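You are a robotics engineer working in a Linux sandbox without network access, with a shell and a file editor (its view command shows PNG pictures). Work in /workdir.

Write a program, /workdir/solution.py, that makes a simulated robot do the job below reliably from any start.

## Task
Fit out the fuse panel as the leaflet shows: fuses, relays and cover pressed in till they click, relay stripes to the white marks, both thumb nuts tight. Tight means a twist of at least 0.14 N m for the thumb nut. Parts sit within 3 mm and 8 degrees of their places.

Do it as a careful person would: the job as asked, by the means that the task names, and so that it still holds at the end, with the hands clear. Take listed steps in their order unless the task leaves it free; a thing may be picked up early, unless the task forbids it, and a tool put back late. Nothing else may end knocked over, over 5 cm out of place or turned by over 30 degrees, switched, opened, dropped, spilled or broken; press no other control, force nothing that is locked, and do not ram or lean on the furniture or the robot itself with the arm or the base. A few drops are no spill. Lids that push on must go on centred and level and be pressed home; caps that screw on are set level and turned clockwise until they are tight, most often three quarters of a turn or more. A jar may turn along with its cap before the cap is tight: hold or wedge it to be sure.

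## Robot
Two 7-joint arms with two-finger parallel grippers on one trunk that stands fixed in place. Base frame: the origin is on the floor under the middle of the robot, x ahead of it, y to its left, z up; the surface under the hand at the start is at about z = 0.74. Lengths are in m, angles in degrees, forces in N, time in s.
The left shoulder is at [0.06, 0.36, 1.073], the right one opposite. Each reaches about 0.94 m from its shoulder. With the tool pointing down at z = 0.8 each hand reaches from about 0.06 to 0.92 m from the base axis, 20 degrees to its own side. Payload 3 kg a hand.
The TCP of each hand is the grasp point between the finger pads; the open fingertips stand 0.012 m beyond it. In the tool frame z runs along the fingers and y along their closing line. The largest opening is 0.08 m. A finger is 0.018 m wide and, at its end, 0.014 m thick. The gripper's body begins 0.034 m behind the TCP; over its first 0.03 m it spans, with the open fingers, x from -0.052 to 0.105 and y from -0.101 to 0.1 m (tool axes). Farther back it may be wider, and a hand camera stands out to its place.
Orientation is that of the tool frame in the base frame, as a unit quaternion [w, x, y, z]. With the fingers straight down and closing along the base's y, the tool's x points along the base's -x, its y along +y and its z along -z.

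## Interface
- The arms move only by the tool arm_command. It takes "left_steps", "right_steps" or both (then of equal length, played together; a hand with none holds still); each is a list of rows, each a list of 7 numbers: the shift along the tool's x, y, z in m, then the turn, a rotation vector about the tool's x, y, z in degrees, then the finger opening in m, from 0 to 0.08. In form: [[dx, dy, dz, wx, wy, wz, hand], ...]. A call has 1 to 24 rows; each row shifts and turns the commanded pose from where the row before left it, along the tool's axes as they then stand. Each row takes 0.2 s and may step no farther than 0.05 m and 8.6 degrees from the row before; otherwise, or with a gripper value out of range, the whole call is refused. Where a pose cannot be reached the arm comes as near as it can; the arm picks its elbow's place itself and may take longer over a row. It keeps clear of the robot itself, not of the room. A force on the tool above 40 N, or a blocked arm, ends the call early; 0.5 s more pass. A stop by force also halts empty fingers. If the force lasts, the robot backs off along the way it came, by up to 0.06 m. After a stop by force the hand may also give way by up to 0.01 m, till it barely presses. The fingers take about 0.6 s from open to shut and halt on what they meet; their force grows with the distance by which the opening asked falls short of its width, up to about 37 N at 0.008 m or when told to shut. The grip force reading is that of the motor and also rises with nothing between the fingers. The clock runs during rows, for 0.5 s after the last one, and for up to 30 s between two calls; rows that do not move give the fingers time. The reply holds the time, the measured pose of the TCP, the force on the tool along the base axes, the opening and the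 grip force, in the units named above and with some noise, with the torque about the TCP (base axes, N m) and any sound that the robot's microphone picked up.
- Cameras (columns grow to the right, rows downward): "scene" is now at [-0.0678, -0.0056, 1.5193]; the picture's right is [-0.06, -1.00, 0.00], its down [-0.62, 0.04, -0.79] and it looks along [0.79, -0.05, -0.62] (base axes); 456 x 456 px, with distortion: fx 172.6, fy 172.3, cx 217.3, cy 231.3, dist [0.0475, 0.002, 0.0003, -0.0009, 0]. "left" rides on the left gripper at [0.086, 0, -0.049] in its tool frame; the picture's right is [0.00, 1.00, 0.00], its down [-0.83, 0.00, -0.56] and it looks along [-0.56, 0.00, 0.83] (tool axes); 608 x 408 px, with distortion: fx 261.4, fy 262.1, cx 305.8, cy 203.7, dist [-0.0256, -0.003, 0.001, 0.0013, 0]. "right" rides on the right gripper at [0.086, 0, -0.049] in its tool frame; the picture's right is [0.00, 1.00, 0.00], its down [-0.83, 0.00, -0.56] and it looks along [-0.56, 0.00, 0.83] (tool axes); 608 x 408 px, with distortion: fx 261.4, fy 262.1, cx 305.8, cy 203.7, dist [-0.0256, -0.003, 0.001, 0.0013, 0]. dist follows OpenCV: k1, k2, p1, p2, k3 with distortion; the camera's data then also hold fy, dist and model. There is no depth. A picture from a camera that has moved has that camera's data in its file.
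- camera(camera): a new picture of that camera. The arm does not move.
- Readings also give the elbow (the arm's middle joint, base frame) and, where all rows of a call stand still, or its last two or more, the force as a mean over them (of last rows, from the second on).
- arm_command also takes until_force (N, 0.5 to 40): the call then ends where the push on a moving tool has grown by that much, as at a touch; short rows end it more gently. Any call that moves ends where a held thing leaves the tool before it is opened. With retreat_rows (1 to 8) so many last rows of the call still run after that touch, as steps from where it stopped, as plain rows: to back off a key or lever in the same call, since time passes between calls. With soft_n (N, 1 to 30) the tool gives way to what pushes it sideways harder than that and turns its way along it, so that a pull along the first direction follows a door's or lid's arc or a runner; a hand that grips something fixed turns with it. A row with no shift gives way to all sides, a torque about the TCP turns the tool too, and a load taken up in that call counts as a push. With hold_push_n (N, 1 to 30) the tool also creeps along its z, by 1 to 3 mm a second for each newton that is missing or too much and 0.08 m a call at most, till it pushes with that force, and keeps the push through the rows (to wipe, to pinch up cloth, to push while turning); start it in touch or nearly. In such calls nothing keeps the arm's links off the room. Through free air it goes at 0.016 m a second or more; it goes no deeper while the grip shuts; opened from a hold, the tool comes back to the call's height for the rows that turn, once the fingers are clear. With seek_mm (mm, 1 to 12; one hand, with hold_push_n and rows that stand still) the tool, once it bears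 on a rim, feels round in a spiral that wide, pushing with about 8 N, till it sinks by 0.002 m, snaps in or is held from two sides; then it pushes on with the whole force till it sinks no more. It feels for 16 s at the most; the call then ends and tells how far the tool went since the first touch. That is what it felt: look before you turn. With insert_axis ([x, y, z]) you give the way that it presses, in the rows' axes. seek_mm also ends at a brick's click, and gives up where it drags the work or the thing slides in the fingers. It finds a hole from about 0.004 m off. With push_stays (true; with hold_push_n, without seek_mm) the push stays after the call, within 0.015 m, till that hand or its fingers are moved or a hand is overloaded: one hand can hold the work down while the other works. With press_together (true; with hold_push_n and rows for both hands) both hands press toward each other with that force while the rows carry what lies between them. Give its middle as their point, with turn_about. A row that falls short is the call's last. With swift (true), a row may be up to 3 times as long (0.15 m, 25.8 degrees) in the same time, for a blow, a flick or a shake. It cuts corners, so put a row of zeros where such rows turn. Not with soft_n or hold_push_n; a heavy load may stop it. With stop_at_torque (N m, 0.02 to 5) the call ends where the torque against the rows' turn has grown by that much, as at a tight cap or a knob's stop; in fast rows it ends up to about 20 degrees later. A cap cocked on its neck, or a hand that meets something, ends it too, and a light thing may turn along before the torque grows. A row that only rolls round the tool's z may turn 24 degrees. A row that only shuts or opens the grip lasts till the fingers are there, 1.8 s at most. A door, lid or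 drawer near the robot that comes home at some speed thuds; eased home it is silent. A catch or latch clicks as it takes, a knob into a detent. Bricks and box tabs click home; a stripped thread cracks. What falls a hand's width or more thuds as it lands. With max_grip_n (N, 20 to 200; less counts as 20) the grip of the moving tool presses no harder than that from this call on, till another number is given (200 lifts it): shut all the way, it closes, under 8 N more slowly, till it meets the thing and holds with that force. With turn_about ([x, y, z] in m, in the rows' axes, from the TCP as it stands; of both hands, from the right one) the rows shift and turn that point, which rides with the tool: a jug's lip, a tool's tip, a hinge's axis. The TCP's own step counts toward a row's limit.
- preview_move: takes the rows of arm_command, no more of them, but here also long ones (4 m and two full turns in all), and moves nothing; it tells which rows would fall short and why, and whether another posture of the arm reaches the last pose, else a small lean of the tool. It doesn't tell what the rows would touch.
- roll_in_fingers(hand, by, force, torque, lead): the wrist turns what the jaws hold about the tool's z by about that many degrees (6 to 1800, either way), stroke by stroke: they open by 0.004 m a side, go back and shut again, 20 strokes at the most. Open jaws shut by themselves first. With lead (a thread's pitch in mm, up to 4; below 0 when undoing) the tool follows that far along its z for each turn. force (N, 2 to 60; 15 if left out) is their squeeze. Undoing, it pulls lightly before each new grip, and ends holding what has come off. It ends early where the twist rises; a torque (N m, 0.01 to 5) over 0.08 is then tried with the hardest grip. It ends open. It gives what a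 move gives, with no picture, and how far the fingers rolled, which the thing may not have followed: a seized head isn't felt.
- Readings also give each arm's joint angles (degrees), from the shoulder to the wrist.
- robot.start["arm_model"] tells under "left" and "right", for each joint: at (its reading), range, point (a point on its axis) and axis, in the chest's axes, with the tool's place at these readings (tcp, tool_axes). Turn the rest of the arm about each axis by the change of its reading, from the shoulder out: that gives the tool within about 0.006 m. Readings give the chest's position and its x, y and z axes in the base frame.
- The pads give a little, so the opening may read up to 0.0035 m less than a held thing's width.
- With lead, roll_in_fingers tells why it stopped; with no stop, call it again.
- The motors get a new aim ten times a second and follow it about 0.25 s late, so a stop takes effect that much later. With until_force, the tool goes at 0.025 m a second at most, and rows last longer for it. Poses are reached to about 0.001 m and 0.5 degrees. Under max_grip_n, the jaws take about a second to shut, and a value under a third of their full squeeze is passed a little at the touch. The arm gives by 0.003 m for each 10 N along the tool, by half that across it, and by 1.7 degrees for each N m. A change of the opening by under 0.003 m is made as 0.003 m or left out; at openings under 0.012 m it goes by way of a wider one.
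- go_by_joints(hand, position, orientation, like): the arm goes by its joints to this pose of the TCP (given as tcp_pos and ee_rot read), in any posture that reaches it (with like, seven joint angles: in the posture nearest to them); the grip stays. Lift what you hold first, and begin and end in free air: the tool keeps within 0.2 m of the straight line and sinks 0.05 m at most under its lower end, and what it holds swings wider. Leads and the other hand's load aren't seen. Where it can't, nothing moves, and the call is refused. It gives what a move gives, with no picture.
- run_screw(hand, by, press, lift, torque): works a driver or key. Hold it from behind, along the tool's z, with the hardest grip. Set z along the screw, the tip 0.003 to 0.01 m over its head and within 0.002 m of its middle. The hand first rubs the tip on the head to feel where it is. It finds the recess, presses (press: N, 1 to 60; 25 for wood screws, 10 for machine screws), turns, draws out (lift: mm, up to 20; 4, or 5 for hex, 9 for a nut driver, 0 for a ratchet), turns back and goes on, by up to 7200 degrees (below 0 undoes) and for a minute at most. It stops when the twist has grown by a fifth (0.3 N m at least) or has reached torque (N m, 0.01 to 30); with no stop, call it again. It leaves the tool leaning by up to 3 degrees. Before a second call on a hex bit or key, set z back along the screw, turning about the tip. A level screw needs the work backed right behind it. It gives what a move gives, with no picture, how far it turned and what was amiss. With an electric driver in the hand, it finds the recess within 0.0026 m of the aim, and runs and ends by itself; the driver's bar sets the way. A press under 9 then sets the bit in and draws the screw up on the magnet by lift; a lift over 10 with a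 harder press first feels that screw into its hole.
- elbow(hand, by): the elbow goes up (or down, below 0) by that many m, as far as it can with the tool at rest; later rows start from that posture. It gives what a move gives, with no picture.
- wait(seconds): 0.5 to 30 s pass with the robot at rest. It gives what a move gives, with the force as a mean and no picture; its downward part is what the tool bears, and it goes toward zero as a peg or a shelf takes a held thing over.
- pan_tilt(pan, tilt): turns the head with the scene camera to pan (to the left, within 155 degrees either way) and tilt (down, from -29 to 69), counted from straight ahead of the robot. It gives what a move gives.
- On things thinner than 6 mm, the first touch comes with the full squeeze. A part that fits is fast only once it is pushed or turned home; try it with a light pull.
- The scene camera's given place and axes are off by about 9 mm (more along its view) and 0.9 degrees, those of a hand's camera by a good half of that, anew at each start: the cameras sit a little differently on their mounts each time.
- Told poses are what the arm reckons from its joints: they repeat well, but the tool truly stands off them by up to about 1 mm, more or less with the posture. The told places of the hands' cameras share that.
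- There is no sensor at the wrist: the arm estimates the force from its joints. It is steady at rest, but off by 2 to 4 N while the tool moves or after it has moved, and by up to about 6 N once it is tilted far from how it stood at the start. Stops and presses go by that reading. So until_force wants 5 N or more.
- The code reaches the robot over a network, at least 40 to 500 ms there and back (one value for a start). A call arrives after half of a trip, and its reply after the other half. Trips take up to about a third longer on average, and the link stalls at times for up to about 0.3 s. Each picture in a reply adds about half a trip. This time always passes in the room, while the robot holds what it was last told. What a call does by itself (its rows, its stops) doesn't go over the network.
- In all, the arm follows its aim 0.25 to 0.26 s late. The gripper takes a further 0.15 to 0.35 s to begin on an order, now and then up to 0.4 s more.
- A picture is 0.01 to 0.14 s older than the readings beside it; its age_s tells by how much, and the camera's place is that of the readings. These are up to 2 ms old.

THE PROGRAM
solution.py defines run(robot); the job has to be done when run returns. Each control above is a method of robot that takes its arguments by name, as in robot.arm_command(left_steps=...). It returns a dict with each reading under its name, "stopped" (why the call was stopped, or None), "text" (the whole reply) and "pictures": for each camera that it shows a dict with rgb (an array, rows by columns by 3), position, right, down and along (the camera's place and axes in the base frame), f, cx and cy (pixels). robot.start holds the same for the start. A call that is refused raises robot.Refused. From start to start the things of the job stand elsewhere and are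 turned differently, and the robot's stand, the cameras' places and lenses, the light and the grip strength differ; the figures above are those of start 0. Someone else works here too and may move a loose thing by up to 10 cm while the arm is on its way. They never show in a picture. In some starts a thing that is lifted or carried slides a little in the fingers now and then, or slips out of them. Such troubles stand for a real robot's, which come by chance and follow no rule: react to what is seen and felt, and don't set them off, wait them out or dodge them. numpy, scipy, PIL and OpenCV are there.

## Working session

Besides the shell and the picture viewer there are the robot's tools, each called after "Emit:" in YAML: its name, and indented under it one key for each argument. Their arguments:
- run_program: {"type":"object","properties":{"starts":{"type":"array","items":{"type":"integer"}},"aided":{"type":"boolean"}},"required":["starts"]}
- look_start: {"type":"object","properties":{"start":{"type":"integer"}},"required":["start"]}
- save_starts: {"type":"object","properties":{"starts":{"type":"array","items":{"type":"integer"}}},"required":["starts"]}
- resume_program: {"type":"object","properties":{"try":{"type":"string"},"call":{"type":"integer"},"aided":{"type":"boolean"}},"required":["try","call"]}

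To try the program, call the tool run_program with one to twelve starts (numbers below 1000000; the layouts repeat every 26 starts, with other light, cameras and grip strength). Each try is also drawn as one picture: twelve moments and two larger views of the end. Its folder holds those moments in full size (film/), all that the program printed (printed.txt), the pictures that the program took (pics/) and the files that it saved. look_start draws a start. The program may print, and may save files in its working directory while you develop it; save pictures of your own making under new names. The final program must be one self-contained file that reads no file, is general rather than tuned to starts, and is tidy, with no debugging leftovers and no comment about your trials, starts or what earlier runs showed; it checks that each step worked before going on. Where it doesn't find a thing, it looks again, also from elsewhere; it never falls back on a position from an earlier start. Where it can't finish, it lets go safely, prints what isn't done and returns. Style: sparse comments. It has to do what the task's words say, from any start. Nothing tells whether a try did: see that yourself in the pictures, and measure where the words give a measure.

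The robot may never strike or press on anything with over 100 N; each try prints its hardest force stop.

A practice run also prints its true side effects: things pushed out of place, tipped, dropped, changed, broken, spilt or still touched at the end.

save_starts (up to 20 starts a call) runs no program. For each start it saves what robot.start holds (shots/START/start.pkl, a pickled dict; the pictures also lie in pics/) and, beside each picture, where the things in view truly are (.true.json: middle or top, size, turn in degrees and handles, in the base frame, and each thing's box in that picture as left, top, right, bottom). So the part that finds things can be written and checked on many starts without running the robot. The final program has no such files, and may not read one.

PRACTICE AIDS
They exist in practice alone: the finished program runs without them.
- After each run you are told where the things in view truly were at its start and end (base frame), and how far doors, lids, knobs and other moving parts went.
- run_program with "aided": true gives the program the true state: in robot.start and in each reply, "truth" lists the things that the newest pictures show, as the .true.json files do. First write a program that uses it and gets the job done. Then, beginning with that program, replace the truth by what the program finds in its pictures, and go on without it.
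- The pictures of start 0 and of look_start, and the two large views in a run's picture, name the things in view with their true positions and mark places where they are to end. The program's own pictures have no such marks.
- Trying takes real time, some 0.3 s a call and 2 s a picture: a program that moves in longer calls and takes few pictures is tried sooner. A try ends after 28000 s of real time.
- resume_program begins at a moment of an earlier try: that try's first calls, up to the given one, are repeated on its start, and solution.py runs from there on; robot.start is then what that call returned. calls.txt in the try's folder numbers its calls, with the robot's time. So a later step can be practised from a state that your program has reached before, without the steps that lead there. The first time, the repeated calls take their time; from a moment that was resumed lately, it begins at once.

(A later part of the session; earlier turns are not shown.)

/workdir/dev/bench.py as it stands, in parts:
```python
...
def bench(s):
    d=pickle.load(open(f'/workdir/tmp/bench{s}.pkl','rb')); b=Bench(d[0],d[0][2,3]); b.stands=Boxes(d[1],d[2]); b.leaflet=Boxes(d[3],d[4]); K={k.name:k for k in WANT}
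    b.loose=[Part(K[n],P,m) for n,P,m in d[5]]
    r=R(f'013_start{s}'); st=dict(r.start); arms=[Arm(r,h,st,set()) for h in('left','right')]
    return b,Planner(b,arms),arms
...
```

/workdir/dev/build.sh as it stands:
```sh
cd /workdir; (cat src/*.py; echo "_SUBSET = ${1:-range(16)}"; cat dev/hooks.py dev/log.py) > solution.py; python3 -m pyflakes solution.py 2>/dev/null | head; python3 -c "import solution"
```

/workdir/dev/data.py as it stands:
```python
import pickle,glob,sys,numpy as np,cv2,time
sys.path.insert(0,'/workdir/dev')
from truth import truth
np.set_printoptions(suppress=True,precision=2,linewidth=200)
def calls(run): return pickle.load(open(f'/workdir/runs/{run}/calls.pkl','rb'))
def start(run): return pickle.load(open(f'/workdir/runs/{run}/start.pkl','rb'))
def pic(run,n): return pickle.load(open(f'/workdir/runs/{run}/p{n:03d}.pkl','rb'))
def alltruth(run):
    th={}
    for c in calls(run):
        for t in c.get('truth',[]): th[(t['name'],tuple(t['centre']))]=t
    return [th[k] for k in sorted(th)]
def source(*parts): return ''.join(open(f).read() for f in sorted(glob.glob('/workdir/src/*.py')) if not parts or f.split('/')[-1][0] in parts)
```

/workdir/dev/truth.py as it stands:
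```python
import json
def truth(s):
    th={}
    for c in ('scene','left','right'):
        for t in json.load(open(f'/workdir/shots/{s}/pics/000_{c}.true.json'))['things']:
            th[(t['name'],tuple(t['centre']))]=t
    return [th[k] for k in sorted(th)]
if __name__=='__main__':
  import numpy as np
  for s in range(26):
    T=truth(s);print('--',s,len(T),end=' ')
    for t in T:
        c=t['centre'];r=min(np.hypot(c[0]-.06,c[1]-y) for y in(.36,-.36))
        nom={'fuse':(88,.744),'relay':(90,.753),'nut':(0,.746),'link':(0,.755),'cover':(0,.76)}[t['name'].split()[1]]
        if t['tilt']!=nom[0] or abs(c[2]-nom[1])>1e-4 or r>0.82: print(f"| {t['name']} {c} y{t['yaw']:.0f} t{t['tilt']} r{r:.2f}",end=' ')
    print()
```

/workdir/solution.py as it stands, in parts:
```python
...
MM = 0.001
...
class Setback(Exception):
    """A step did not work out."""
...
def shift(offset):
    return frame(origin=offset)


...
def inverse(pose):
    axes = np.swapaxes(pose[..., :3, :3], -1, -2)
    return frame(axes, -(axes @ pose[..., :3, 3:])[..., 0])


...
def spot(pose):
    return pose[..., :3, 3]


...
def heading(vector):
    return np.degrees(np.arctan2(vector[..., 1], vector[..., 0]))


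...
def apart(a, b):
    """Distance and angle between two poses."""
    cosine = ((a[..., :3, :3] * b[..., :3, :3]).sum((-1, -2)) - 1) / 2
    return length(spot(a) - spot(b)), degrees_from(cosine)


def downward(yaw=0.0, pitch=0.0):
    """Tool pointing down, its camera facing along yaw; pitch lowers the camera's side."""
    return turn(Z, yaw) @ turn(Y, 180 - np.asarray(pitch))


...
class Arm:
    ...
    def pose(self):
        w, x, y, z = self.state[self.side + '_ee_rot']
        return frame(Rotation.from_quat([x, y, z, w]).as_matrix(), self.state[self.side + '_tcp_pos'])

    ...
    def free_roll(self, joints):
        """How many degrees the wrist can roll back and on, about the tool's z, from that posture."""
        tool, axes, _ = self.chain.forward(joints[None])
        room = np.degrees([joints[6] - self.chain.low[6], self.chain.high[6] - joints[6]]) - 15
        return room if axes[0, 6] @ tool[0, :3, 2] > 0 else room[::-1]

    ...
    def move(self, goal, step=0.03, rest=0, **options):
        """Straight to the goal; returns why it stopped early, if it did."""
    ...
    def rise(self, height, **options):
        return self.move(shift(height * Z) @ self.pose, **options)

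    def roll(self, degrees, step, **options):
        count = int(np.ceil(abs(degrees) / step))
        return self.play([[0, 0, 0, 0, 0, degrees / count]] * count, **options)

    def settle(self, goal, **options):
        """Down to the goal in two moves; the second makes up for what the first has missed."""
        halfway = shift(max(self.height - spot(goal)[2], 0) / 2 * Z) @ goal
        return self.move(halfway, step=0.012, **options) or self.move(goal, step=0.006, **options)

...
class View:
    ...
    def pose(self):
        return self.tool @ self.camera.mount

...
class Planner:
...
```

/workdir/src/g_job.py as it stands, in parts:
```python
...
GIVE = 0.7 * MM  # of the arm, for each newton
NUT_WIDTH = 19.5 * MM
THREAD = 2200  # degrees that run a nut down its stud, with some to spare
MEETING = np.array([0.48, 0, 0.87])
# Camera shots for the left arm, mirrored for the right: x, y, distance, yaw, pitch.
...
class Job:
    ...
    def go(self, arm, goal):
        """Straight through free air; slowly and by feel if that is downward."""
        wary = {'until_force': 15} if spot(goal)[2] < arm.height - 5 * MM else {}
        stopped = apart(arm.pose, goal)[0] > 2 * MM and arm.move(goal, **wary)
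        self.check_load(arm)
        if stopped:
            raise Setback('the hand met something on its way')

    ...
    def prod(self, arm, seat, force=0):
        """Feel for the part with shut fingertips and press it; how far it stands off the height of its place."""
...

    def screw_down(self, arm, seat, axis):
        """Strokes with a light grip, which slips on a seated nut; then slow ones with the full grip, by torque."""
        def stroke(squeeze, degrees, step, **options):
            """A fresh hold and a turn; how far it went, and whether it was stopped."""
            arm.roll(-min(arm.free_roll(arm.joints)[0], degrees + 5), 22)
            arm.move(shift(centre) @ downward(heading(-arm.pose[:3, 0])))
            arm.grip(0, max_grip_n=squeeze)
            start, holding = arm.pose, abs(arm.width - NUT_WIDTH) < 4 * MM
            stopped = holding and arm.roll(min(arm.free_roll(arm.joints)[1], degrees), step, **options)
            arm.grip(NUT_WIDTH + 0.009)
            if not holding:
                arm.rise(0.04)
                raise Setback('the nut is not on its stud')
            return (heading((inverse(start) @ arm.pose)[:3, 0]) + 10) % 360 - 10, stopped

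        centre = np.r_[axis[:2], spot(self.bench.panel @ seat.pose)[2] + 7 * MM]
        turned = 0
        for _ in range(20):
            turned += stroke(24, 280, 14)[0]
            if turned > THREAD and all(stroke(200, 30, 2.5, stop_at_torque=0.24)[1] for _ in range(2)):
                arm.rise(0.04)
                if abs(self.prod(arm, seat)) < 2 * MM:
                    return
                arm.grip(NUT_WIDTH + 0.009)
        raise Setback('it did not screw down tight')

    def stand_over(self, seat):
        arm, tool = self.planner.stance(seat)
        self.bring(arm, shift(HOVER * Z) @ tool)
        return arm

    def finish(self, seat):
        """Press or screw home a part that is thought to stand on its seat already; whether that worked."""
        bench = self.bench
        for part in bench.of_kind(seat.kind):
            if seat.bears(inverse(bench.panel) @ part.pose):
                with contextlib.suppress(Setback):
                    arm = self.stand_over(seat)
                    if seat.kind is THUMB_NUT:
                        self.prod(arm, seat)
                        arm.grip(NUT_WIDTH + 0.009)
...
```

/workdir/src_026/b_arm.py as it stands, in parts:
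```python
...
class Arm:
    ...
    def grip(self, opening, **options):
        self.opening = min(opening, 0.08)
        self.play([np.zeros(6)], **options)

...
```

```bash
cd /workdir && cp final_026.py solution.py && cat > dev/t9.py <<'E'
import glob, numpy as np
for f in sorted(glob.glob('/workdir/runs/031_*/torque.txt')):
    print(f.split('/')[-2])
    for l in open(f):
        name, _, rest = l.partition(' [')
        a = np.array(eval('[' + rest))
        if 'free-' in name: base = a[:, 0].mean(); print(' ', name, np.round(a[:, 0], 2)); continue
        if 'free+' in name: base = a[1:, 0].mean(); print(' ', name, np.round(a[:, 0], 2)); continue
        print('   ', name.split()[-1].ljust(5), 'Mz-base', ' '.join(f'{v - base:5.2f}' for v in a[:, 0]))
        print('          nut deg', ' '.join(f'{v:5.0f}' for v in a[:, 1]))
        print('          width  ', ' '.join(f'{v*1e3:5.1f}' for v in a[:, 2]))
E
dev/py dev/t9.py
```

```text
031_start105
  thumb nut 1 right free- [0.15 0.04]
  thumb nut 1 right free+ [0.02 0.07 0.08]
    tight Mz-base  0.02 -0.02 -0.02 -0.12 -0.08 -0.08  0.06  0.06  0.10  0.07  0.14  0.18  0.07  0.04  0.13  0.00
          nut deg     0    -1    -1    -2    -4    -5    -5    -3    -1     1     2     3     3     4     4     4
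          width    20.3  20.3  19.9  19.9  19.1  18.7  18.7  18.7  18.7  19.1  19.1  19.5  19.5  19.9  19.9  20.3
    undo  Mz-base -0.01  0.01  0.16  0.08  0.17 -0.02 -0.18 -0.11 -0.07 -0.07 -0.05 -0.07  0.02  0.03
          nut deg     0     0     0     0     1     1     0    -2    -4    -8   -12   -16   -19   -22
          width    19.9  19.9  19.5  19.1  18.7  18.7  18.7  19.1  19.1  18.7  18.7  18.7  18.7  18.7
  thumb nut 2 right free- [0.16 0.14]
  thumb nut 2 right free+ [0.1  0.13 0.11]
    tight Mz-base  0.04 -0.12 -0.02 -0.07 -0.11 -0.04 -0.01  0.17  0.20  0.14  0.20  0.19  0.12  0.12  0.15  0.04
          nut deg     0     0     0    -1    -2    -4    -4    -3    -1     1     3     4     5     5     5     6
          width    20.3  20.3  19.9  19.9  19.5  19.1  18.7  18.7  18.7  18.7  19.1  19.1  19.5  19.9  19.9  19.9
    undo  Mz-base  0.10 -0.01  0.05  0.17  0.02 -0.13 -0.08 -0.20 -0.13 -0.09 -0.04  0.03 -0.03 -0.01
          nut deg     0     0     0     0     0     0    -2    -4    -8   -12   -16   -19   -22   -25
          width    19.9  19.9  19.5  19.1  18.7  18.7  18.7  19.1  18.7  18.7  18.7  18.7  18.7  18.7
031_start106
  thumb nut 1 right free- [-0.09 -0.18]
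  thumb nut 1 right free+ [-0.06 -0.04 -0.08]
    tight Mz-base  0.05 -0.14 -0.13 -0.11 -0.14 -0.20 -0.15  0.05  0.12  0.16  0.22  0.25  0.25  0.12  0.24  0.30
          nut deg     0     0     0    -1    -2    -3    -4    -4    -2     1     3     5     6     7     7     8
          width    20.1  20.1  20.1  19.8  19.8  19.1  18.8  18.8  18.8  18.8  18.8  19.1  19.1  19.5  19.5  19.8
    undo  Mz-base  0.42  0.16  0.05 -0.12 -0.19 -0.10 -0.22 -0.06 -0.01 -0.12 -0.05 -0.02  0.15 -0.00
          nut deg     0     0     1     0     0    -3    -6    -9   -13   -16   -19   -22   -26   -29
          width    19.5  19.1  18.8  18.8  18.8  18.8  18.8  18.8  18.8  18.8  18.8  18.8  18.8  18.8
  thumb nut 2 right free- [0.15 0.08]
  thumb nut 2 right free+ [ 0.18 -0.01  0.12]
    tight Mz-base  0.23  0.18  0.07 -0.04 -0.18 -0.14 -0.21 -0.07 -0.09  0.16  0.20  0.00  0.09  0.12  0.04  0.08
          nut deg     0     0     0    -1    -2    -3    -5    -4    -3     0     2     3     4     4     5     5
          width    20.1  20.1  20.1  19.8  19.5  19.1  18.8  18.8  18.8  18.8  19.1  19.1  19.1  19.5  19.8  20.1
    undo  Mz-base  0.12 -0.03 -0.01  0.11 -0.12 -0.27 -0.24 -0.09 -0.13 -0.18 -0.17 -0.10 -0.07 -0.07
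          nut deg     0     0     0     1     1    -1    -3    -7   -10   -13   -16   -19   -23   -26
          width    19.8  19.5  19.1  18.8  18.8  18.8  18.8  18.8  18.8  18.8  18.8  18.8  18.8  18.8
031_start114
  thumb nut 1 left free- [-0.13 -0.2 ]
  thumb nut 1 left free+ [-0.21 -0.12 -0.16]
    tight Mz-base -0.15 -0.05 -0.05 -0.14 -0.09  0.06  0.17  0.16  0.16  0.11  0.17  0.09  0.13  0.06  0.09  0.05
          nut deg    -1    -1    -3    -5    -5    -4    -2     1     3     4     5     5     6     6     6     6
          width    20.0  20.0  19.4  19.1  18.8  18.8  18.8  18.8  19.1  19.1  19.4  19.7  19.7  20.0  20.0  20.3
    undo  Mz-base  0.02  0.01  0.10  0.24  0.21  0.28  0.14  0.04 -0.07 -0.12 -0.05 -0.04 -0.08 -0.07
          nut deg     0     0     0     0     0     1     1    -1    -4    -7   -10   -14   -17   -20
          width    20.0  20.0  19.7  19.7  19.1  18.8  18.8  18.8  18.8  18.8  18.8  18.8  18.8  18.8
  thumb nut 2 right free- [0.14 0.2 ]
  thumb nut 2 right free+ [0.07 0.06 0.09]
    tight Mz-base -0.20  0.02 -0.11 -0.14 -0.05 -0.13 -0.07  0.05  0.07  0.16  0.24  0.16  0.17  0.10  0.28  0.08
          nut deg     0     0     0    -1    -2    -4    -4    -3    -1     2     4     6     7     8     9     9
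          width    20.0  20.0  20.0  19.7  19.4  18.8  18.8  18.8  18.8  18.8  18.8  19.1  19.1  19.4  19.7  19.7
    undo  Mz-base  0.08  0.13  0.26  0.14 -0.12 -0.04 -0.05 -0.05  0.02 -0.11  0.05 -0.00  0.00 -0.07
          nut deg     0     1     1     1     0    -2    -4    -8   -12   -15   -19   -22   -25   -28
          width    19.7  19.4  18.8  18.8  18.8  18.8  19.1  18.8  18.8  18.8  18.8  18.8  18.8  18.8
031_start125
  thumb nut 1 right free- [-0.05 -0.12]
  thumb nut 1 right free+ [-0.14 -0.07 -0.05]
    tight Mz-base  0.17  0.21  0.16  0.13  0.01 -0.11 -0.00  0.01  0.10  0.15  0.03  0.08  0.07  0.08  0.13  0.24
          nut deg     0     0     0     0    -1    -2    -4    -5    -5    -2     1     3     6     9    11    14
          width    19.8  20.0  20.0  20.0  19.8  19.5  19.0  18.7  18.7  18.7  18.7  18.7  18.7  18.7  18.7  18.7
    undo  Mz-base -0.05 -0.20 -0.22 -0.06 -0.06 -0.00 -0.15 -0.05  0.01  0.14  0.20  0.05 -0.01 -0.05
          nut deg     0    -1    -3    -6    -9   -13   -16   -20   -23   -26   -29   -32   -35   -38
          width    18.7  18.7  18.7  18.7  18.7  18.7  18.7  18.7  18.7  18.7  18.7  18.7  18.7  18.7
  thumb nut 2 right free- [-0.03  0.03]
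  thumb nut 2 right free+ [-0.01 -0.01 -0.02]
    tight Mz-base  0.24  0.24  0.24  0.23  0.15  0.12  0.15  0.03  0.00  0.09 -0.01 -0.15 -0.07 -0.01 -0.07  0.04
          nut deg     4     8    11    12    13    14    15    15    15    15    15    15    14    12     9     9
          width    19.0  19.0  19.0  19.0  19.2  19.5  19.8  20.0  20.0  20.0  20.0  20.0  19.8  19.2  18.7  18.7
    undo  Mz-base  0.10 -0.09 -0.19 -0.06 -0.10 -0.06 -0.10 -0.11 -0.07 -0.06 -0.09 -0.13 -0.09  0.01
          nut deg    -1    -3    -6    -9   -12   -16   -19   -22   -25   -28   -32   -34   -37   -41
          width    18.7  18.7  18.7  18.7  18.7  18.7  18.7  18.7  18.7  18.7  18.7  18.7  18.7  18.7
```

```bash
cd /workdir
cd dev && cat > t10.py <<'E'
from data import *
for run in [r.split('/')[-1] for r in sorted(glob.glob('/workdir/runs/031_*')+glob.glob('/workdir/runs/025_*')+glob.glob('/workdir/runs/028_*')+glob.glob('/workdir/runs/022_*')+glob.glob('/workdir/runs/019_*'))]:
    try: cs=calls(run)
    except Exception as e: print(run,e); continue
    out={}
    for i,c in enumerate(cs):
        if c['call']!='arm_command': continue
        h='left' if 'left_steps' in c['args'] else 'right'
        g=c['args'].get('max_grip_n')
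        if g and abs(c[h+'_grip_width']-.0195)<.002 and c[h+'_tcp_pos'][2]<.8 and c[h+'_tcp_pos'][2]>.78:
            out.setdefault((h[0],g),[]).append((c[h+'_grip_force'],c[h+'_grip_width']*1e3, cs[i+1].get(h+'_grip_force')))
    print(run,{k:(round(np.mean([a[0] for a in v]),1),round(np.mean([a[2] for a in v]),1),sorted({round(a[1],1) for a in v})) for k,v in out.items()})
E
./py t10.py | sed 's/np.float64//g'; cat ../runs/0{09,10,11}_*/printed.txt | grep -i -n "crack\|strip" | head
```

```text
019_start17 {}
019_start18 {('r', 24): ((23.2), (22.8), [19.1, 19.6, 19.8, 20.1, 20.3, 20.4]), ('r', 200): ((26.8), (27.0), [19.8, 20.3]), ('l', 24): ((23.1), (21.9), [19.6, 19.8, 20.3, 20.4]), ('l', 200): ((27.1), (26.8), [19.6, 20.1, 20.3])}
019_start19 {}
019_start20 {('r', 24): ((21.3), (20.4), [19.1, 19.4, 19.8, 20.2, 20.5]), ('r', 200): ((34.9), (35.1), [18.7, 19.4, 20.2])}
019_start21 {('r', 24): ((21.1), (20.9), [18.9, 19.2, 19.8, 20.1, 20.4]), ('r', 200): ((36.2), (36.0), [19.8, 20.1])}
019_start22 {}
019_start23 {}
019_start24 {('r', 24): ((20.3), (21.8), [19.1, 19.8, 20.2, 20.5]), ('r', 200): ((30.9), (31.0), [18.9, 19.6, 19.8, 20.0])}
019_start25 {('l', 24): ((20.4), (20.6), [19.2, 19.8, 19.9, 20.1, 20.5]), ('l', 200): ((31.2), (30.8), [19.6, 19.8, 19.9]), ('r', 24): ((21.3), (20.5), [19.9, 20.1, 20.3]), ('r', 200): ((31.0), (31.2), [19.4, 20.1])}
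022_start1 {('r', 24): ((21.2), (20.7), [19.5, 19.7, 19.8, 19.9, 20.0, 20.1, 20.2, 20.4]), ('r', 200): ((35.8), (36.2), [18.8, 19.1, 19.5, 19.6, 19.7, 19.9, 20.0])}
022_start12 {('r', 24): ((20.9), (21.0), [19.0, 19.5, 20.0, 20.2, 20.3, 20.4]), ('r', 200): ((44.2), (44.0), [19.3, 19.5, 19.7, 19.9, 20.0])}
022_start13 {('r', 24): ((21.1), (20.8), [19.0, 19.2, 19.4, 19.7, 19.9, 20.0, 20.2, 20.3, 20.4]), ('r', 200): ((36.2), (36.1), [19.0, 19.3, 19.6, 19.7, 19.9, 20.0, 20.2])}
022_start15 {('l', 24): ((21.7), (20.4), [19.7, 20.0, 20.3, 20.5]), ('l', 200): ((28.2), (28.1), [19.7, 20.0]), ('r', 24): ((21.9), (20.6), [19.2, 19.7, 20.0, 20.3, 20.5]), ('r', 200): ((27.8), (28.0), [18.9, 19.7, 20.0])}
022_start16 {}
022_start19 {('r', 24): ((21.1), (21.5), [19.0, 19.7, 20.1, 20.4]), ('r', 200): ((43.0), (43.2), [19.4, 19.7, 20.1])}
022_start2 {('r', 24): ((24.6), (24.1), [19.1, 19.5, 19.8, 20.1, 20.5]), ('r', 200): ((41.6), (42.0), [19.5, 20.1])}
022_start22 {}
022_start23 {('r', 24): ((21.7), (20.8), [18.9, 19.2, 20.0, 20.3, 20.5]), ('r', 200): ((31.9), (32.0), [18.9, 19.4, 19.7, 20.0, 20.3])}
025_start11 {('l', 24): ((23.6), (22.8), [19.8, 20.1]), ('l', 200): ((41.5), (40.6), [19.4, 19.8]), ('r', 24): ((23.4), (23.1), [19.0, 19.4, 19.8, 20.1, 20.5]), ('r', 200): ((41.1), (41.2), [18.6, 19.4])}
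025_start13 {('r', 24): ((21.2), (20.8), [19.0, 19.1, 19.3, 19.4, 19.7, 20.0, 20.2, 20.3, 20.4]), ('r', 200): ((35.9), (35.9), [18.8, 19.0, 19.4])}
025_start16 {('r', 24): ((22.6), (21.4), [19.0, 19.6, 19.9, 20.2, 20.4]), ('r', 200): ((30.0), (30.0), [19.6, 19.9, 20.2])}
025_start22 {('r', 24): ((21.3), (20.6), [19.0, 19.2, 19.3, 19.4, 19.7, 19.8, 20.0, 20.2, 20.3, 20.4]), ('r', 200): ((30.9), (31.1), [19.0, 19.2, 19.6, 19.7, 19.9, 20.0, 20.2])}
025_start3 {('r', 24): ((23.0), (22.6), [19.1, 19.5, 19.9, 20.3]), ('r', 200): ((40.0), (40.0), [18.7, 19.1, 19.9])}
025_start4 {('r', 24): ((21.9), (21.3), [19.0, 19.5, 19.8, 20.0, 20.3]), ('r', 200): ((28.0), (28.2), [19.0, 19.5, 20.0])}
025_start5 {('r', 24): ((19.5), (19.3), [19.1, 19.2, 19.6, 19.7, 19.9, 20.2, 20.3, 20.4]), ('r', 200): ((33.0), (32.9), [19.4, 19.7, 20.2])}
025_start7 {('r', 24): ((23.1), (22.8), [18.9, 19.2, 19.4, 19.7, 20.0, 20.3, 20.5]), ('r', 200): ((23.1), (22.9), [19.7, 20.0, 20.3])}
025_start9 {('r', 24): ((20.8), (23.0), [18.9, 19.6, 19.9, 20.3]), ('r', 200): ((43.0), (43.1), [18.9, 19.2, 19.6])}
028_start105 {('r', 24): ((22.7), (22.3), [19.1, 19.5, 19.9, 20.3]), ('r', 200): ((29.0), (29.1), [18.7, 19.1, 19.5, 19.9])}
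028_start106 {('r', 24): ((20.7), (21.1), [19.1, 19.8, 20.1, 20.5]), ('r', 200): ((31.1), (31.0), [18.8, 19.5, 19.8, 20.1])}
028_start114 {('l', 24): ((21.3), (21.4), [19.1, 19.4, 19.7]), ('l', 200): ((30.9), (30.9), [19.7, 20.0]), ('r', 24): ((21.0), (20.1), [19.1, 20.0, 20.3]), ('r', 200): ((31.0), (31.2), [19.1, 19.7])}
028_start125 {('r', 24): ((21.2), (21.7), [19.0, 19.2, 20.0, 20.3]), ('r', 200): ((43.9), (44.1), [19.0, 19.5, 20.0])}
031_start105 {('r', 24): ((22.7), (21.9), [19.1, 19.5, 19.9, 20.3]), ('r', 200): ((29.1), (29.0), [18.7, 19.1, 19.5, 19.9, 20.3])}
031_start106 {('r', 24): ((21.1), (22.4), [19.1, 19.5, 20.1, 20.5]), ('r', 200): ((31.0), (31.1), [19.1, 19.5, 19.8, 20.1])}
031_start114 {('l', 24): ((21.5), (21.5), [19.1]), ('l', 200): ((31.1), (31.1), [19.1, 20.0]), ('r', 24): ((21.3), (19.8), [19.4, 19.7, 20.0]), ('r', 200): ((31.1), (31.2), [19.7, 20.0])}
031_start125 {('r', 24): ((21.2), (21.5), [19.0, 19.5, 19.8, 20.0, 20.3]), ('r', 200): ((44.0), (44.1), [18.7, 19.2, 19.5, 19.8, 20.0])}
```

```bash
cd /workdir && cat dev/ed.py && python3 - <<'E'
p='/workdir/src/g_job.py'
s=open(p).read()
a=s.index('    def screw_down(self, arm, seat, axis):')
b=s.index('    def stand_over(self, seat):')
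new='''    def screw_down(self, arm, seat, axis):
        """Long strokes with a light grip, which slips on a seated nut; then the full grip, till that slips too."""
        def take_hold(squeeze, degrees):
            """A fresh hold with room to turn; how far the wrist can go."""
            arm.roll(-min(arm.free_roll(arm.joints)[0], degrees + 5), 22)
            arm.move(shift(centre) @ downward(heading(-arm.pose[:3, 0])))
            arm.grip(0, max_grip_n=squeeze)
            if abs(arm.width - NUT_WIDTH) > 4 * MM:
                arm.grip(NUT_WIDTH + 0.009)
                arm.rise(0.04)
                raise Setback('the nut is not on its stud')
            return min(arm.free_roll(arm.joints)[1], degrees)

        def stroke():
            room, start = take_hold(24, 280), arm.pose
            arm.roll(room, 14)
            arm.grip(NUT_WIDTH + 0.009)
            return (heading((inverse(start) @ arm.pose)[:3, 0]) + 10) % 360 - 10

        def tighten():
            """Whether the nut stands so firm that its corners prise the jaws apart."""
            room, narrowest, prised = take_hold(200, 120), arm.width, False
            while room > 0 and not prised:
                arm.roll(4, 4)
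                room, narrowest = room - 4, min(narrowest, arm.width)
                prised = arm.width > narrowest + NUT_CORNERS
            arm.grip(NUT_WIDTH + 0.009)
            return prised

        centre = np.r_[axis[:2], spot(self.bench.panel @ seat.pose)[2] + 7 * MM]
        turned = 0
        for _ in range(20):
            turned += stroke()
            if turned > THREAD and tighten():
                arm.rise(0.04)
                if abs(self.prod(arm, seat)) < 2 * MM:
                    return
                arm.grip(NUT_WIDTH + 0.009)
        raise Setback('it did not screw down tight')

'''
s=s[:a]+new+s[b:]
s=s.replace("NUT_WIDTH = 19.5 * MM\n","NUT_WIDTH = 19.5 * MM\nNUT_CORNERS = 0.85 * MM  # the jaws open by over this much on their way from its flats to its corners\n")
open(p,'w').write(s)
E
cat > dev/probe_nut.py <<'E'


_screw_down = Job.screw_down
def _probed(self, arm, seat, axis):
    _screw_down(self, arm, seat, axis)
    st, h = arm.state, arm.side
    def here():
        return min((t for t in st['truth'] if t['name'] == 'thumb nut'), key=lambda t: np.hypot(*(np.array(t['centre'][:2]) - axis[:2])))
    y0 = here()['yaw']
    def series(name, degrees, step, n):
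        out = []
        for _ in range(n):
            arm.roll(degrees, step)
            out.append((st[h + '_moment'][2], (y0 - here()['yaw'] + 180) % 360 - 180, arm.width))
        with open('torque.txt', 'a') as f:
            print(seat.name, h, name, [[round(float(v), 4) for v in r] for r in out], file=f)
    centre = np.r_[axis[:2], spot(self.bench.panel @ seat.pose)[2] + 7 * MM]
    def back():
        arm.grip(NUT_WIDTH + 0.009)
        arm.roll(-min(arm.free_roll(arm.joints)[0], 200), 22)
        arm.settle(shift(centre) @ downward(heading(-arm.pose[:3, 0])))
    back(); series('free+', 6, 6, 16)
    back(); arm.grip(0, max_grip_n=200); series('tight', 4, 4, 34)
    series('fast', 56, 14, 2)
    series('undo', -3, 3, 14)
    arm.grip(NUT_WIDTH + 0.009)
    series('free-', -6, 6, 10)
    arm.rise(0.04)
Job.screw_down = _probed
Job.make_room = lambda self: True
Planner.crowded = lambda self, part: False
E
sh dev/build.sh "range(12,15)" && cat dev/probe_nut.py >> solution.py
```

```text
A,B,C,D,E,F,G=['/workdir/src/'+f for f in('a_head.py','b_arm.py','c_shapes.py','d_view.py','e_find.py','f_plan.py','g_job.py')]
def sub(p,a,b):
    s=open(p).read(); assert s.count(a)==1,(p,s.count(a),a); open(p,'w').write(s.replace(a,b))
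def between(p,a,b,new):
    s=open(p).read(); i=s.index(a); j=s.index(b,i+1); open(p,'w').write(s[:i]+new+s[j:])
```

Emit:
run_program:
  starts: [7,18,125,12,105]
  aided: true

```text
start 7: the program ran to its end; ended at 653 s after 427 calls; force stops 1, the hardest at 40 N; side effects: none; picture: runs/032_start7/film.png
truly, at the start (base frame, m): copper link middle [0.577, -0.276, 0.755], turned 3.0 degrees; green fuse middle [0.827, 0.072, 0.744], turned -108.0 degrees; yellow fuse middle [0.751, 0.156, 0.744], turned -2.0 degrees; orange fuse middle [0.656, 0.173, 0.746], turned -78.0 degrees; yellow fuse middle [0.488, 0.224, 0.744], turned 71.0 degrees; blue fuse middle [0.542, 0.038, 0.744], turned -103.0 degrees; green fuse middle [0.424, 0.066, 0.744], turned 110.0 degrees; red fuse middle [0.777, 0.389, 0.744], turned 131.0 degrees; yellow fuse middle [0.788, -0.024, 0.75], turned -5.0 degrees; black relay middle [0.801, -0.152, 0.753], turned -54.0 degrees; blue relay middle [0.846, -0.267, 0.753], turned -132.0 degrees; black relay middle [0.471, -0.072, 0.753], turned -171.0 degrees; brown relay middle [0.702, -0.381, 0.753], turned -94.0 degrees; thumb nut middle [0.541, -0.381, 0.746], turned 30.0 degrees; thumb nut middle [0.504, -0.026, 0.746], turned -172.0 degrees; fuse cover middle [0.93, 0.301, 0.76], turned -169.0 degrees
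truly, at the end (base frame, m): copper link middle [0.666, -0.117, 0.77], turned -90.0 degrees; green fuse middle [0.827, 0.072, 0.744], turned -108.0 degrees; yellow fuse middle [0.751, 0.156, 0.744], turned -2.0 degrees; orange fuse middle [0.656, 0.173, 0.746], turned -78.0 degrees; yellow fuse middle [0.488, 0.224, 0.744], turned 71.0 degrees; blue fuse middle [0.542, 0.038, 0.744], turned -103.0 degrees; green fuse middle [0.424, 0.066, 0.744], turned 110.0 degrees; red fuse middle [0.777, 0.389, 0.744], turned 131.0 degrees; yellow fuse middle [0.788, -0.024, 0.75], turned -5.0 degrees; black relay middle [0.801, -0.152, 0.753], turned -54.0 degrees; blue relay middle [0.846, -0.267, 0.753], turned -132.0 degrees; black relay middle [0.471, -0.072, 0.753], turned -171.0 degrees; brown relay middle [0.702, -0.381, 0.753], turned -94.0 degrees; thumb nut middle [0.639, -0.117, 0.779], turned -165.0 degrees; thumb nut middle [0.691, -0.117, 0.778], turned -152.0 degrees; fuse cover middle [0.93, 0.301, 0.76], turned -169.0 degrees
The panel is fitted out.
EV

start 18: the program ran to its end; ended at 705 s after 487 calls; force stops 0; side effects: none; picture: runs/032_start18/film.png
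truly, at the start (base frame, m): copper link middle [0.6, -0.134, 0.755], turned -3.0 degrees; green fuse middle [0.48, 0.232, 0.744], turned -78.0 degrees; yellow fuse middle [0.399, 0.197, 0.744], turned 112.0 degrees; orange fuse middle [0.524, 0.451, 0.744], turned -126.0 degrees; yellow fuse middle [0.503, 0.291, 0.744], turned -60.0 degrees; blue fuse middle [0.692, 0.516, 0.744], turned 50.0 degrees; green fuse middle [0.838, 0.126, 0.744], turned 97.0 degrees; red fuse middle [0.763, 0.302, 0.744], turned 180.0 degrees; yellow fuse middle [0.643, 0.281, 0.744], turned 122.0 degrees; black relay middle [0.843, -0.153, 0.753], turned 88.0 degrees; blue relay middle [0.821, -0.053, 0.753], turned -94.0 degrees; black relay middle [0.425, -0.084, 0.753], turned -128.0 degrees; brown relay middle [0.519, 0.076, 0.753], turned 180.0 degrees; thumb nut middle [0.783, -0.261, 0.746], turned -9.0 degrees; thumb nut middle [0.843, -0.209, 0.746], turned -149.0 degrees; fuse cover middle [0.854, 0.458, 0.76], turned -58.0 degrees
truly, at the end (base frame, m): copper link middle [0.664, -0.016, 0.77], turned -90.0 degrees; green fuse middle [0.48, 0.232, 0.744], turned -78.0 degrees; yellow fuse middle [0.399, 0.197, 0.744], turned 112.0 degrees; orange fuse middle [0.524, 0.451, 0.744], turned -126.0 degrees; yellow fuse middle [0.503, 0.291, 0.744], turned -60.0 degrees; blue fuse middle [0.692, 0.516, 0.744], turned 50.0 degrees; green fuse middle [0.838, 0.126, 0.744], turned 97.0 degrees; yellow fuse middle [0.643, 0.281, 0.744], turned 122.0 degrees; black relay middle [0.843, -0.153, 0.753], turned 88.0 degrees; blue relay middle [0.821, -0.053, 0.753], turned -94.0 degrees; black relay middle [0.425, -0.084, 0.753], turned -128.0 degrees; brown relay middle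 [0.519, 0.076, 0.753], turned 180.0 degrees; thumb nut middle [0.639, -0.017, 0.778], turned 162.0 degrees; thumb nut middle [0.691, -0.017, 0.778], turned -61.0 degrees; fuse cover middle [0.854, 0.458, 0.76], turned -58.0 degrees; fuse holder middle [0.645, 0.385, 0.749], turned -90.0 degrees
The panel is fitted out.
EV lay_; thumb nut 2@293 screw_on: it slipped out of the fingers

start 125: the program ran to its end; ended at 688 s after 433 calls; force stops 0; side effects: none; picture: runs/032_start125/film.png
truly, at the start (base frame, m): copper link middle [0.56, -0.245, 0.755], turned -18.0 degrees; green fuse middle [0.504, -0.07, 0.744], turned 164.0 degrees; yellow fuse middle [0.487, 0.295, 0.744], turned 167.0 degrees; orange fuse middle [0.717, 0.294, 0.744], turned -77.0 degrees; yellow fuse middle [0.799, 0.082, 0.747], turned 7.0 degrees; blue fuse middle [0.691, 0.191, 0.747], turned 4.0 degrees; green fuse middle [0.776, 0.017, 0.752], turned -116.0 degrees; red fuse middle [0.763, 0.188, 0.744], turned -62.0 degrees; yellow fuse middle [0.692, 0.459, 0.744], turned 112.0 degrees; black relay middle [0.57, -0.388, 0.753], turned -67.0 degrees; blue relay middle [0.8, -0.471, 0.753], turned -150.0 degrees; black relay middle [0.789, -0.214, 0.753], turned 74.0 degrees; brown relay middle [0.546, -0.147, 0.753], turned -54.0 degrees; thumb nut middle [0.783, -0.156, 0.746], turned -48.0 degrees; thumb nut middle [0.648, -0.417, 0.746], turned -167.0 degrees; fuse cover middle [0.828, 0.378, 0.76], turned -72.0 degrees
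truly, at the end (base frame, m): copper link middle [0.665, -0.117, 0.77], turned -89.0 degrees; green fuse middle [0.504, -0.07, 0.744], turned 164.0 degrees; yellow fuse middle [0.487, 0.295, 0.744], turned 167.0 degrees; orange fuse middle [0.717, 0.294, 0.744], turned -77.0 degrees; yellow fuse middle [0.799, 0.082, 0.747], turned 7.0 degrees; blue fuse middle [0.691, 0.191, 0.747], turned 4.0 degrees; green fuse middle [0.776, 0.017, 0.752], turned -116.0 degrees; red fuse middle [0.763, 0.188, 0.744], turned -62.0 degrees; yellow fuse middle [0.692, 0.459, 0.744], turned 112.0 degrees; black relay middle [0.57, -0.388, 0.753], turned -67.0 degrees; blue relay middle [0.8, -0.471, 0.753], turned -150.0 degrees; black relay middle [0.789, -0.214, 0.753], turned 74.0 degrees; brown relay middle [0.546, -0.147, 0.753], turned -54.0 degrees; thumb nut middle [0.639, -0.117, 0.778], turned 108.0 degrees; thumb nut middle [0.691, -0.117, 0.778], turned -24.0 degrees; fuse cover middle [0.828, 0.378, 0.76], turned -72.0 degrees
The panel is fitted out.
EV

start 12: the program ran to its end; ended at 725 s after 447 calls; force stops 0; side effects: none; picture: runs/032_start12/film.png
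truly, at the start (base frame, m): copper link middle [0.522, -0.188, 0.755], turned 19.0 degrees; green fuse middle [0.81, 0.016, 0.749], turned -101.0 degrees; yellow fuse middle [0.806, 0.073, 0.744], turned -95.0 degrees; orange fuse middle [0.552, 0.163, 0.744], turned -95.0 degrees; yellow fuse middle [0.559, -0.016, 0.744], turned 59.0 degrees; blue fuse middle [0.602, 0.045, 0.744], turned 114.0 degrees; green fuse middle [0.87, 0.207, 0.744], turned 23.0 degrees; red fuse middle [0.656, 0.42, 0.744], turned 71.0 degrees; yellow fuse middle [0.794, 0.167, 0.744], turned -24.0 degrees; black relay middle [0.702, -0.37, 0.753], turned 119.0 degrees; blue relay middle [0.816, -0.27, 0.753], turned 115.0 degrees; black relay middle [0.841, -0.403, 0.753], turned 123.0 degrees; brown relay middle [0.596, -0.113, 0.753], turned -79.0 degrees; thumb nut middle [0.695, -0.481, 0.746], turned 175.0 degrees; thumb nut middle [0.532, -0.301, 0.746], turned 173.0 degrees; fuse cover middle [0.84, 0.343, 0.76], turned 77.0 degrees
truly, at the end (base frame, m): copper link middle [0.715, -0.116, 0.77], turned -90.0 degrees; green fuse middle [0.81, 0.016, 0.749], turned -101.0 degrees; yellow fuse middle [0.806, 0.073, 0.744], turned -95.0 degrees; orange fuse middle [0.552, 0.163, 0.744], turned -95.0 degrees; yellow fuse middle [0.559, -0.016, 0.744], turned 59.0 degrees; blue fuse middle [0.602, 0.045, 0.744], turned 114.0 degrees; green fuse middle [0.87, 0.207, 0.744], turned 23.0 degrees; red fuse middle [0.656, 0.42, 0.744], turned 71.0 degrees; yellow fuse middle [0.794, 0.167, 0.744], turned -24.0 degrees; black relay middle [0.702, -0.37, 0.753], turned 119.0 degrees; blue relay middle [0.816, -0.27, 0.753], turned 115.0 degrees; black relay middle [0.841, -0.403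, 0.753], turned 123.0 degrees; brown relay middle [0.596, -0.113, 0.753], turned -79.0 degrees; thumb nut middle [0.689, -0.117, 0.778], turned -48.0 degrees; thumb nut middle [0.741, -0.117, 0.778], turned -30.0 degrees; fuse cover middle [0.84, 0.343, 0.76], turned 77.0 degrees
The panel is fitted out.
EV

start 105: the program ran to its end; ended at 767 s after 455 calls; force stops 0; side effects: none; picture: runs/032_start105/film.png
truly, at the start (base frame, m): copper link middle [0.643, -0.185, 0.755], turned 4.0 degrees; green fuse middle [0.59, -0.004, 0.744], turned 97.0 degrees; yellow fuse middle [0.903, 0.247, 0.744], turned -16.0 degrees; orange fuse middle [0.743, 0.276, 0.763], turned 94.0 degrees; yellow fuse middle [0.6, 0.448, 0.744], turned -74.0 degrees; blue fuse middle [0.482, 0.074, 0.744], turned 0.0 degrees; green fuse middle [0.541, 0.342, 0.744], turned -127.0 degrees; red fuse middle [0.75, 0.209, 0.746], turned 166.0 degrees; yellow fuse middle [0.585, 0.054, 0.744], turned -174.0 degrees; black relay middle [0.82, 0.064, 0.761], turned -40.0 degrees; blue relay middle [0.472, -0.318, 0.753], turned 35.0 degrees; black relay middle [0.575, -0.313, 0.753], turned -140.0 degrees; brown relay middle [0.828, -0.116, 0.753], turned -82.0 degrees; thumb nut middle [0.546, -0.007, 0.746], turned 9.0 degrees; thumb nut middle [0.719, -0.122, 0.746], turned 13.0 degrees; fuse cover middle [0.823, 0.418, 0.76], turned -72.0 degrees
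truly, at the end (base frame, m): copper link middle [0.715, -0.066, 0.77], turned -90.0 degrees; green fuse middle [0.59, -0.004, 0.744], turned 97.0 degrees; yellow fuse middle [0.903, 0.247, 0.744], turned -16.0 degrees; yellow fuse middle [0.6, 0.448, 0.744], turned -74.0 degrees; blue fuse middle [0.482, 0.074, 0.744], turned 0.0 degrees; green fuse middle [0.541, 0.342, 0.744], turned -127.0 degrees; red fuse middle [0.75, 0.209, 0.746], turned 166.0 degrees; yellow fuse middle [0.585, 0.054, 0.744], turned -174.0 degrees; black relay middle [0.82, 0.064, 0.761], turned -40.0 degrees; blue relay middle [0.472, -0.318, 0.753], turned 35.0 degrees; black relay middle [0.575, -0.313, 0.753], turned -140.0 degrees; brown relay middle [0.828, -0.116, 0.753], turned -82.0 degrees; thumb nut middle [0.741, -0.067, 0.779], turned -159.0 degrees; thumb nut middle [0.689, -0.067, 0.778], turned 112.0 degrees; fuse cover middle [0.823, 0.418, 0.76], turned -72.0 degrees; fuse holder middle [0.695, 0.335, 0.749], turned -90.0 degrees
The panel is fitted out.
EV thumb nut 2@264 pick: it has moved
```

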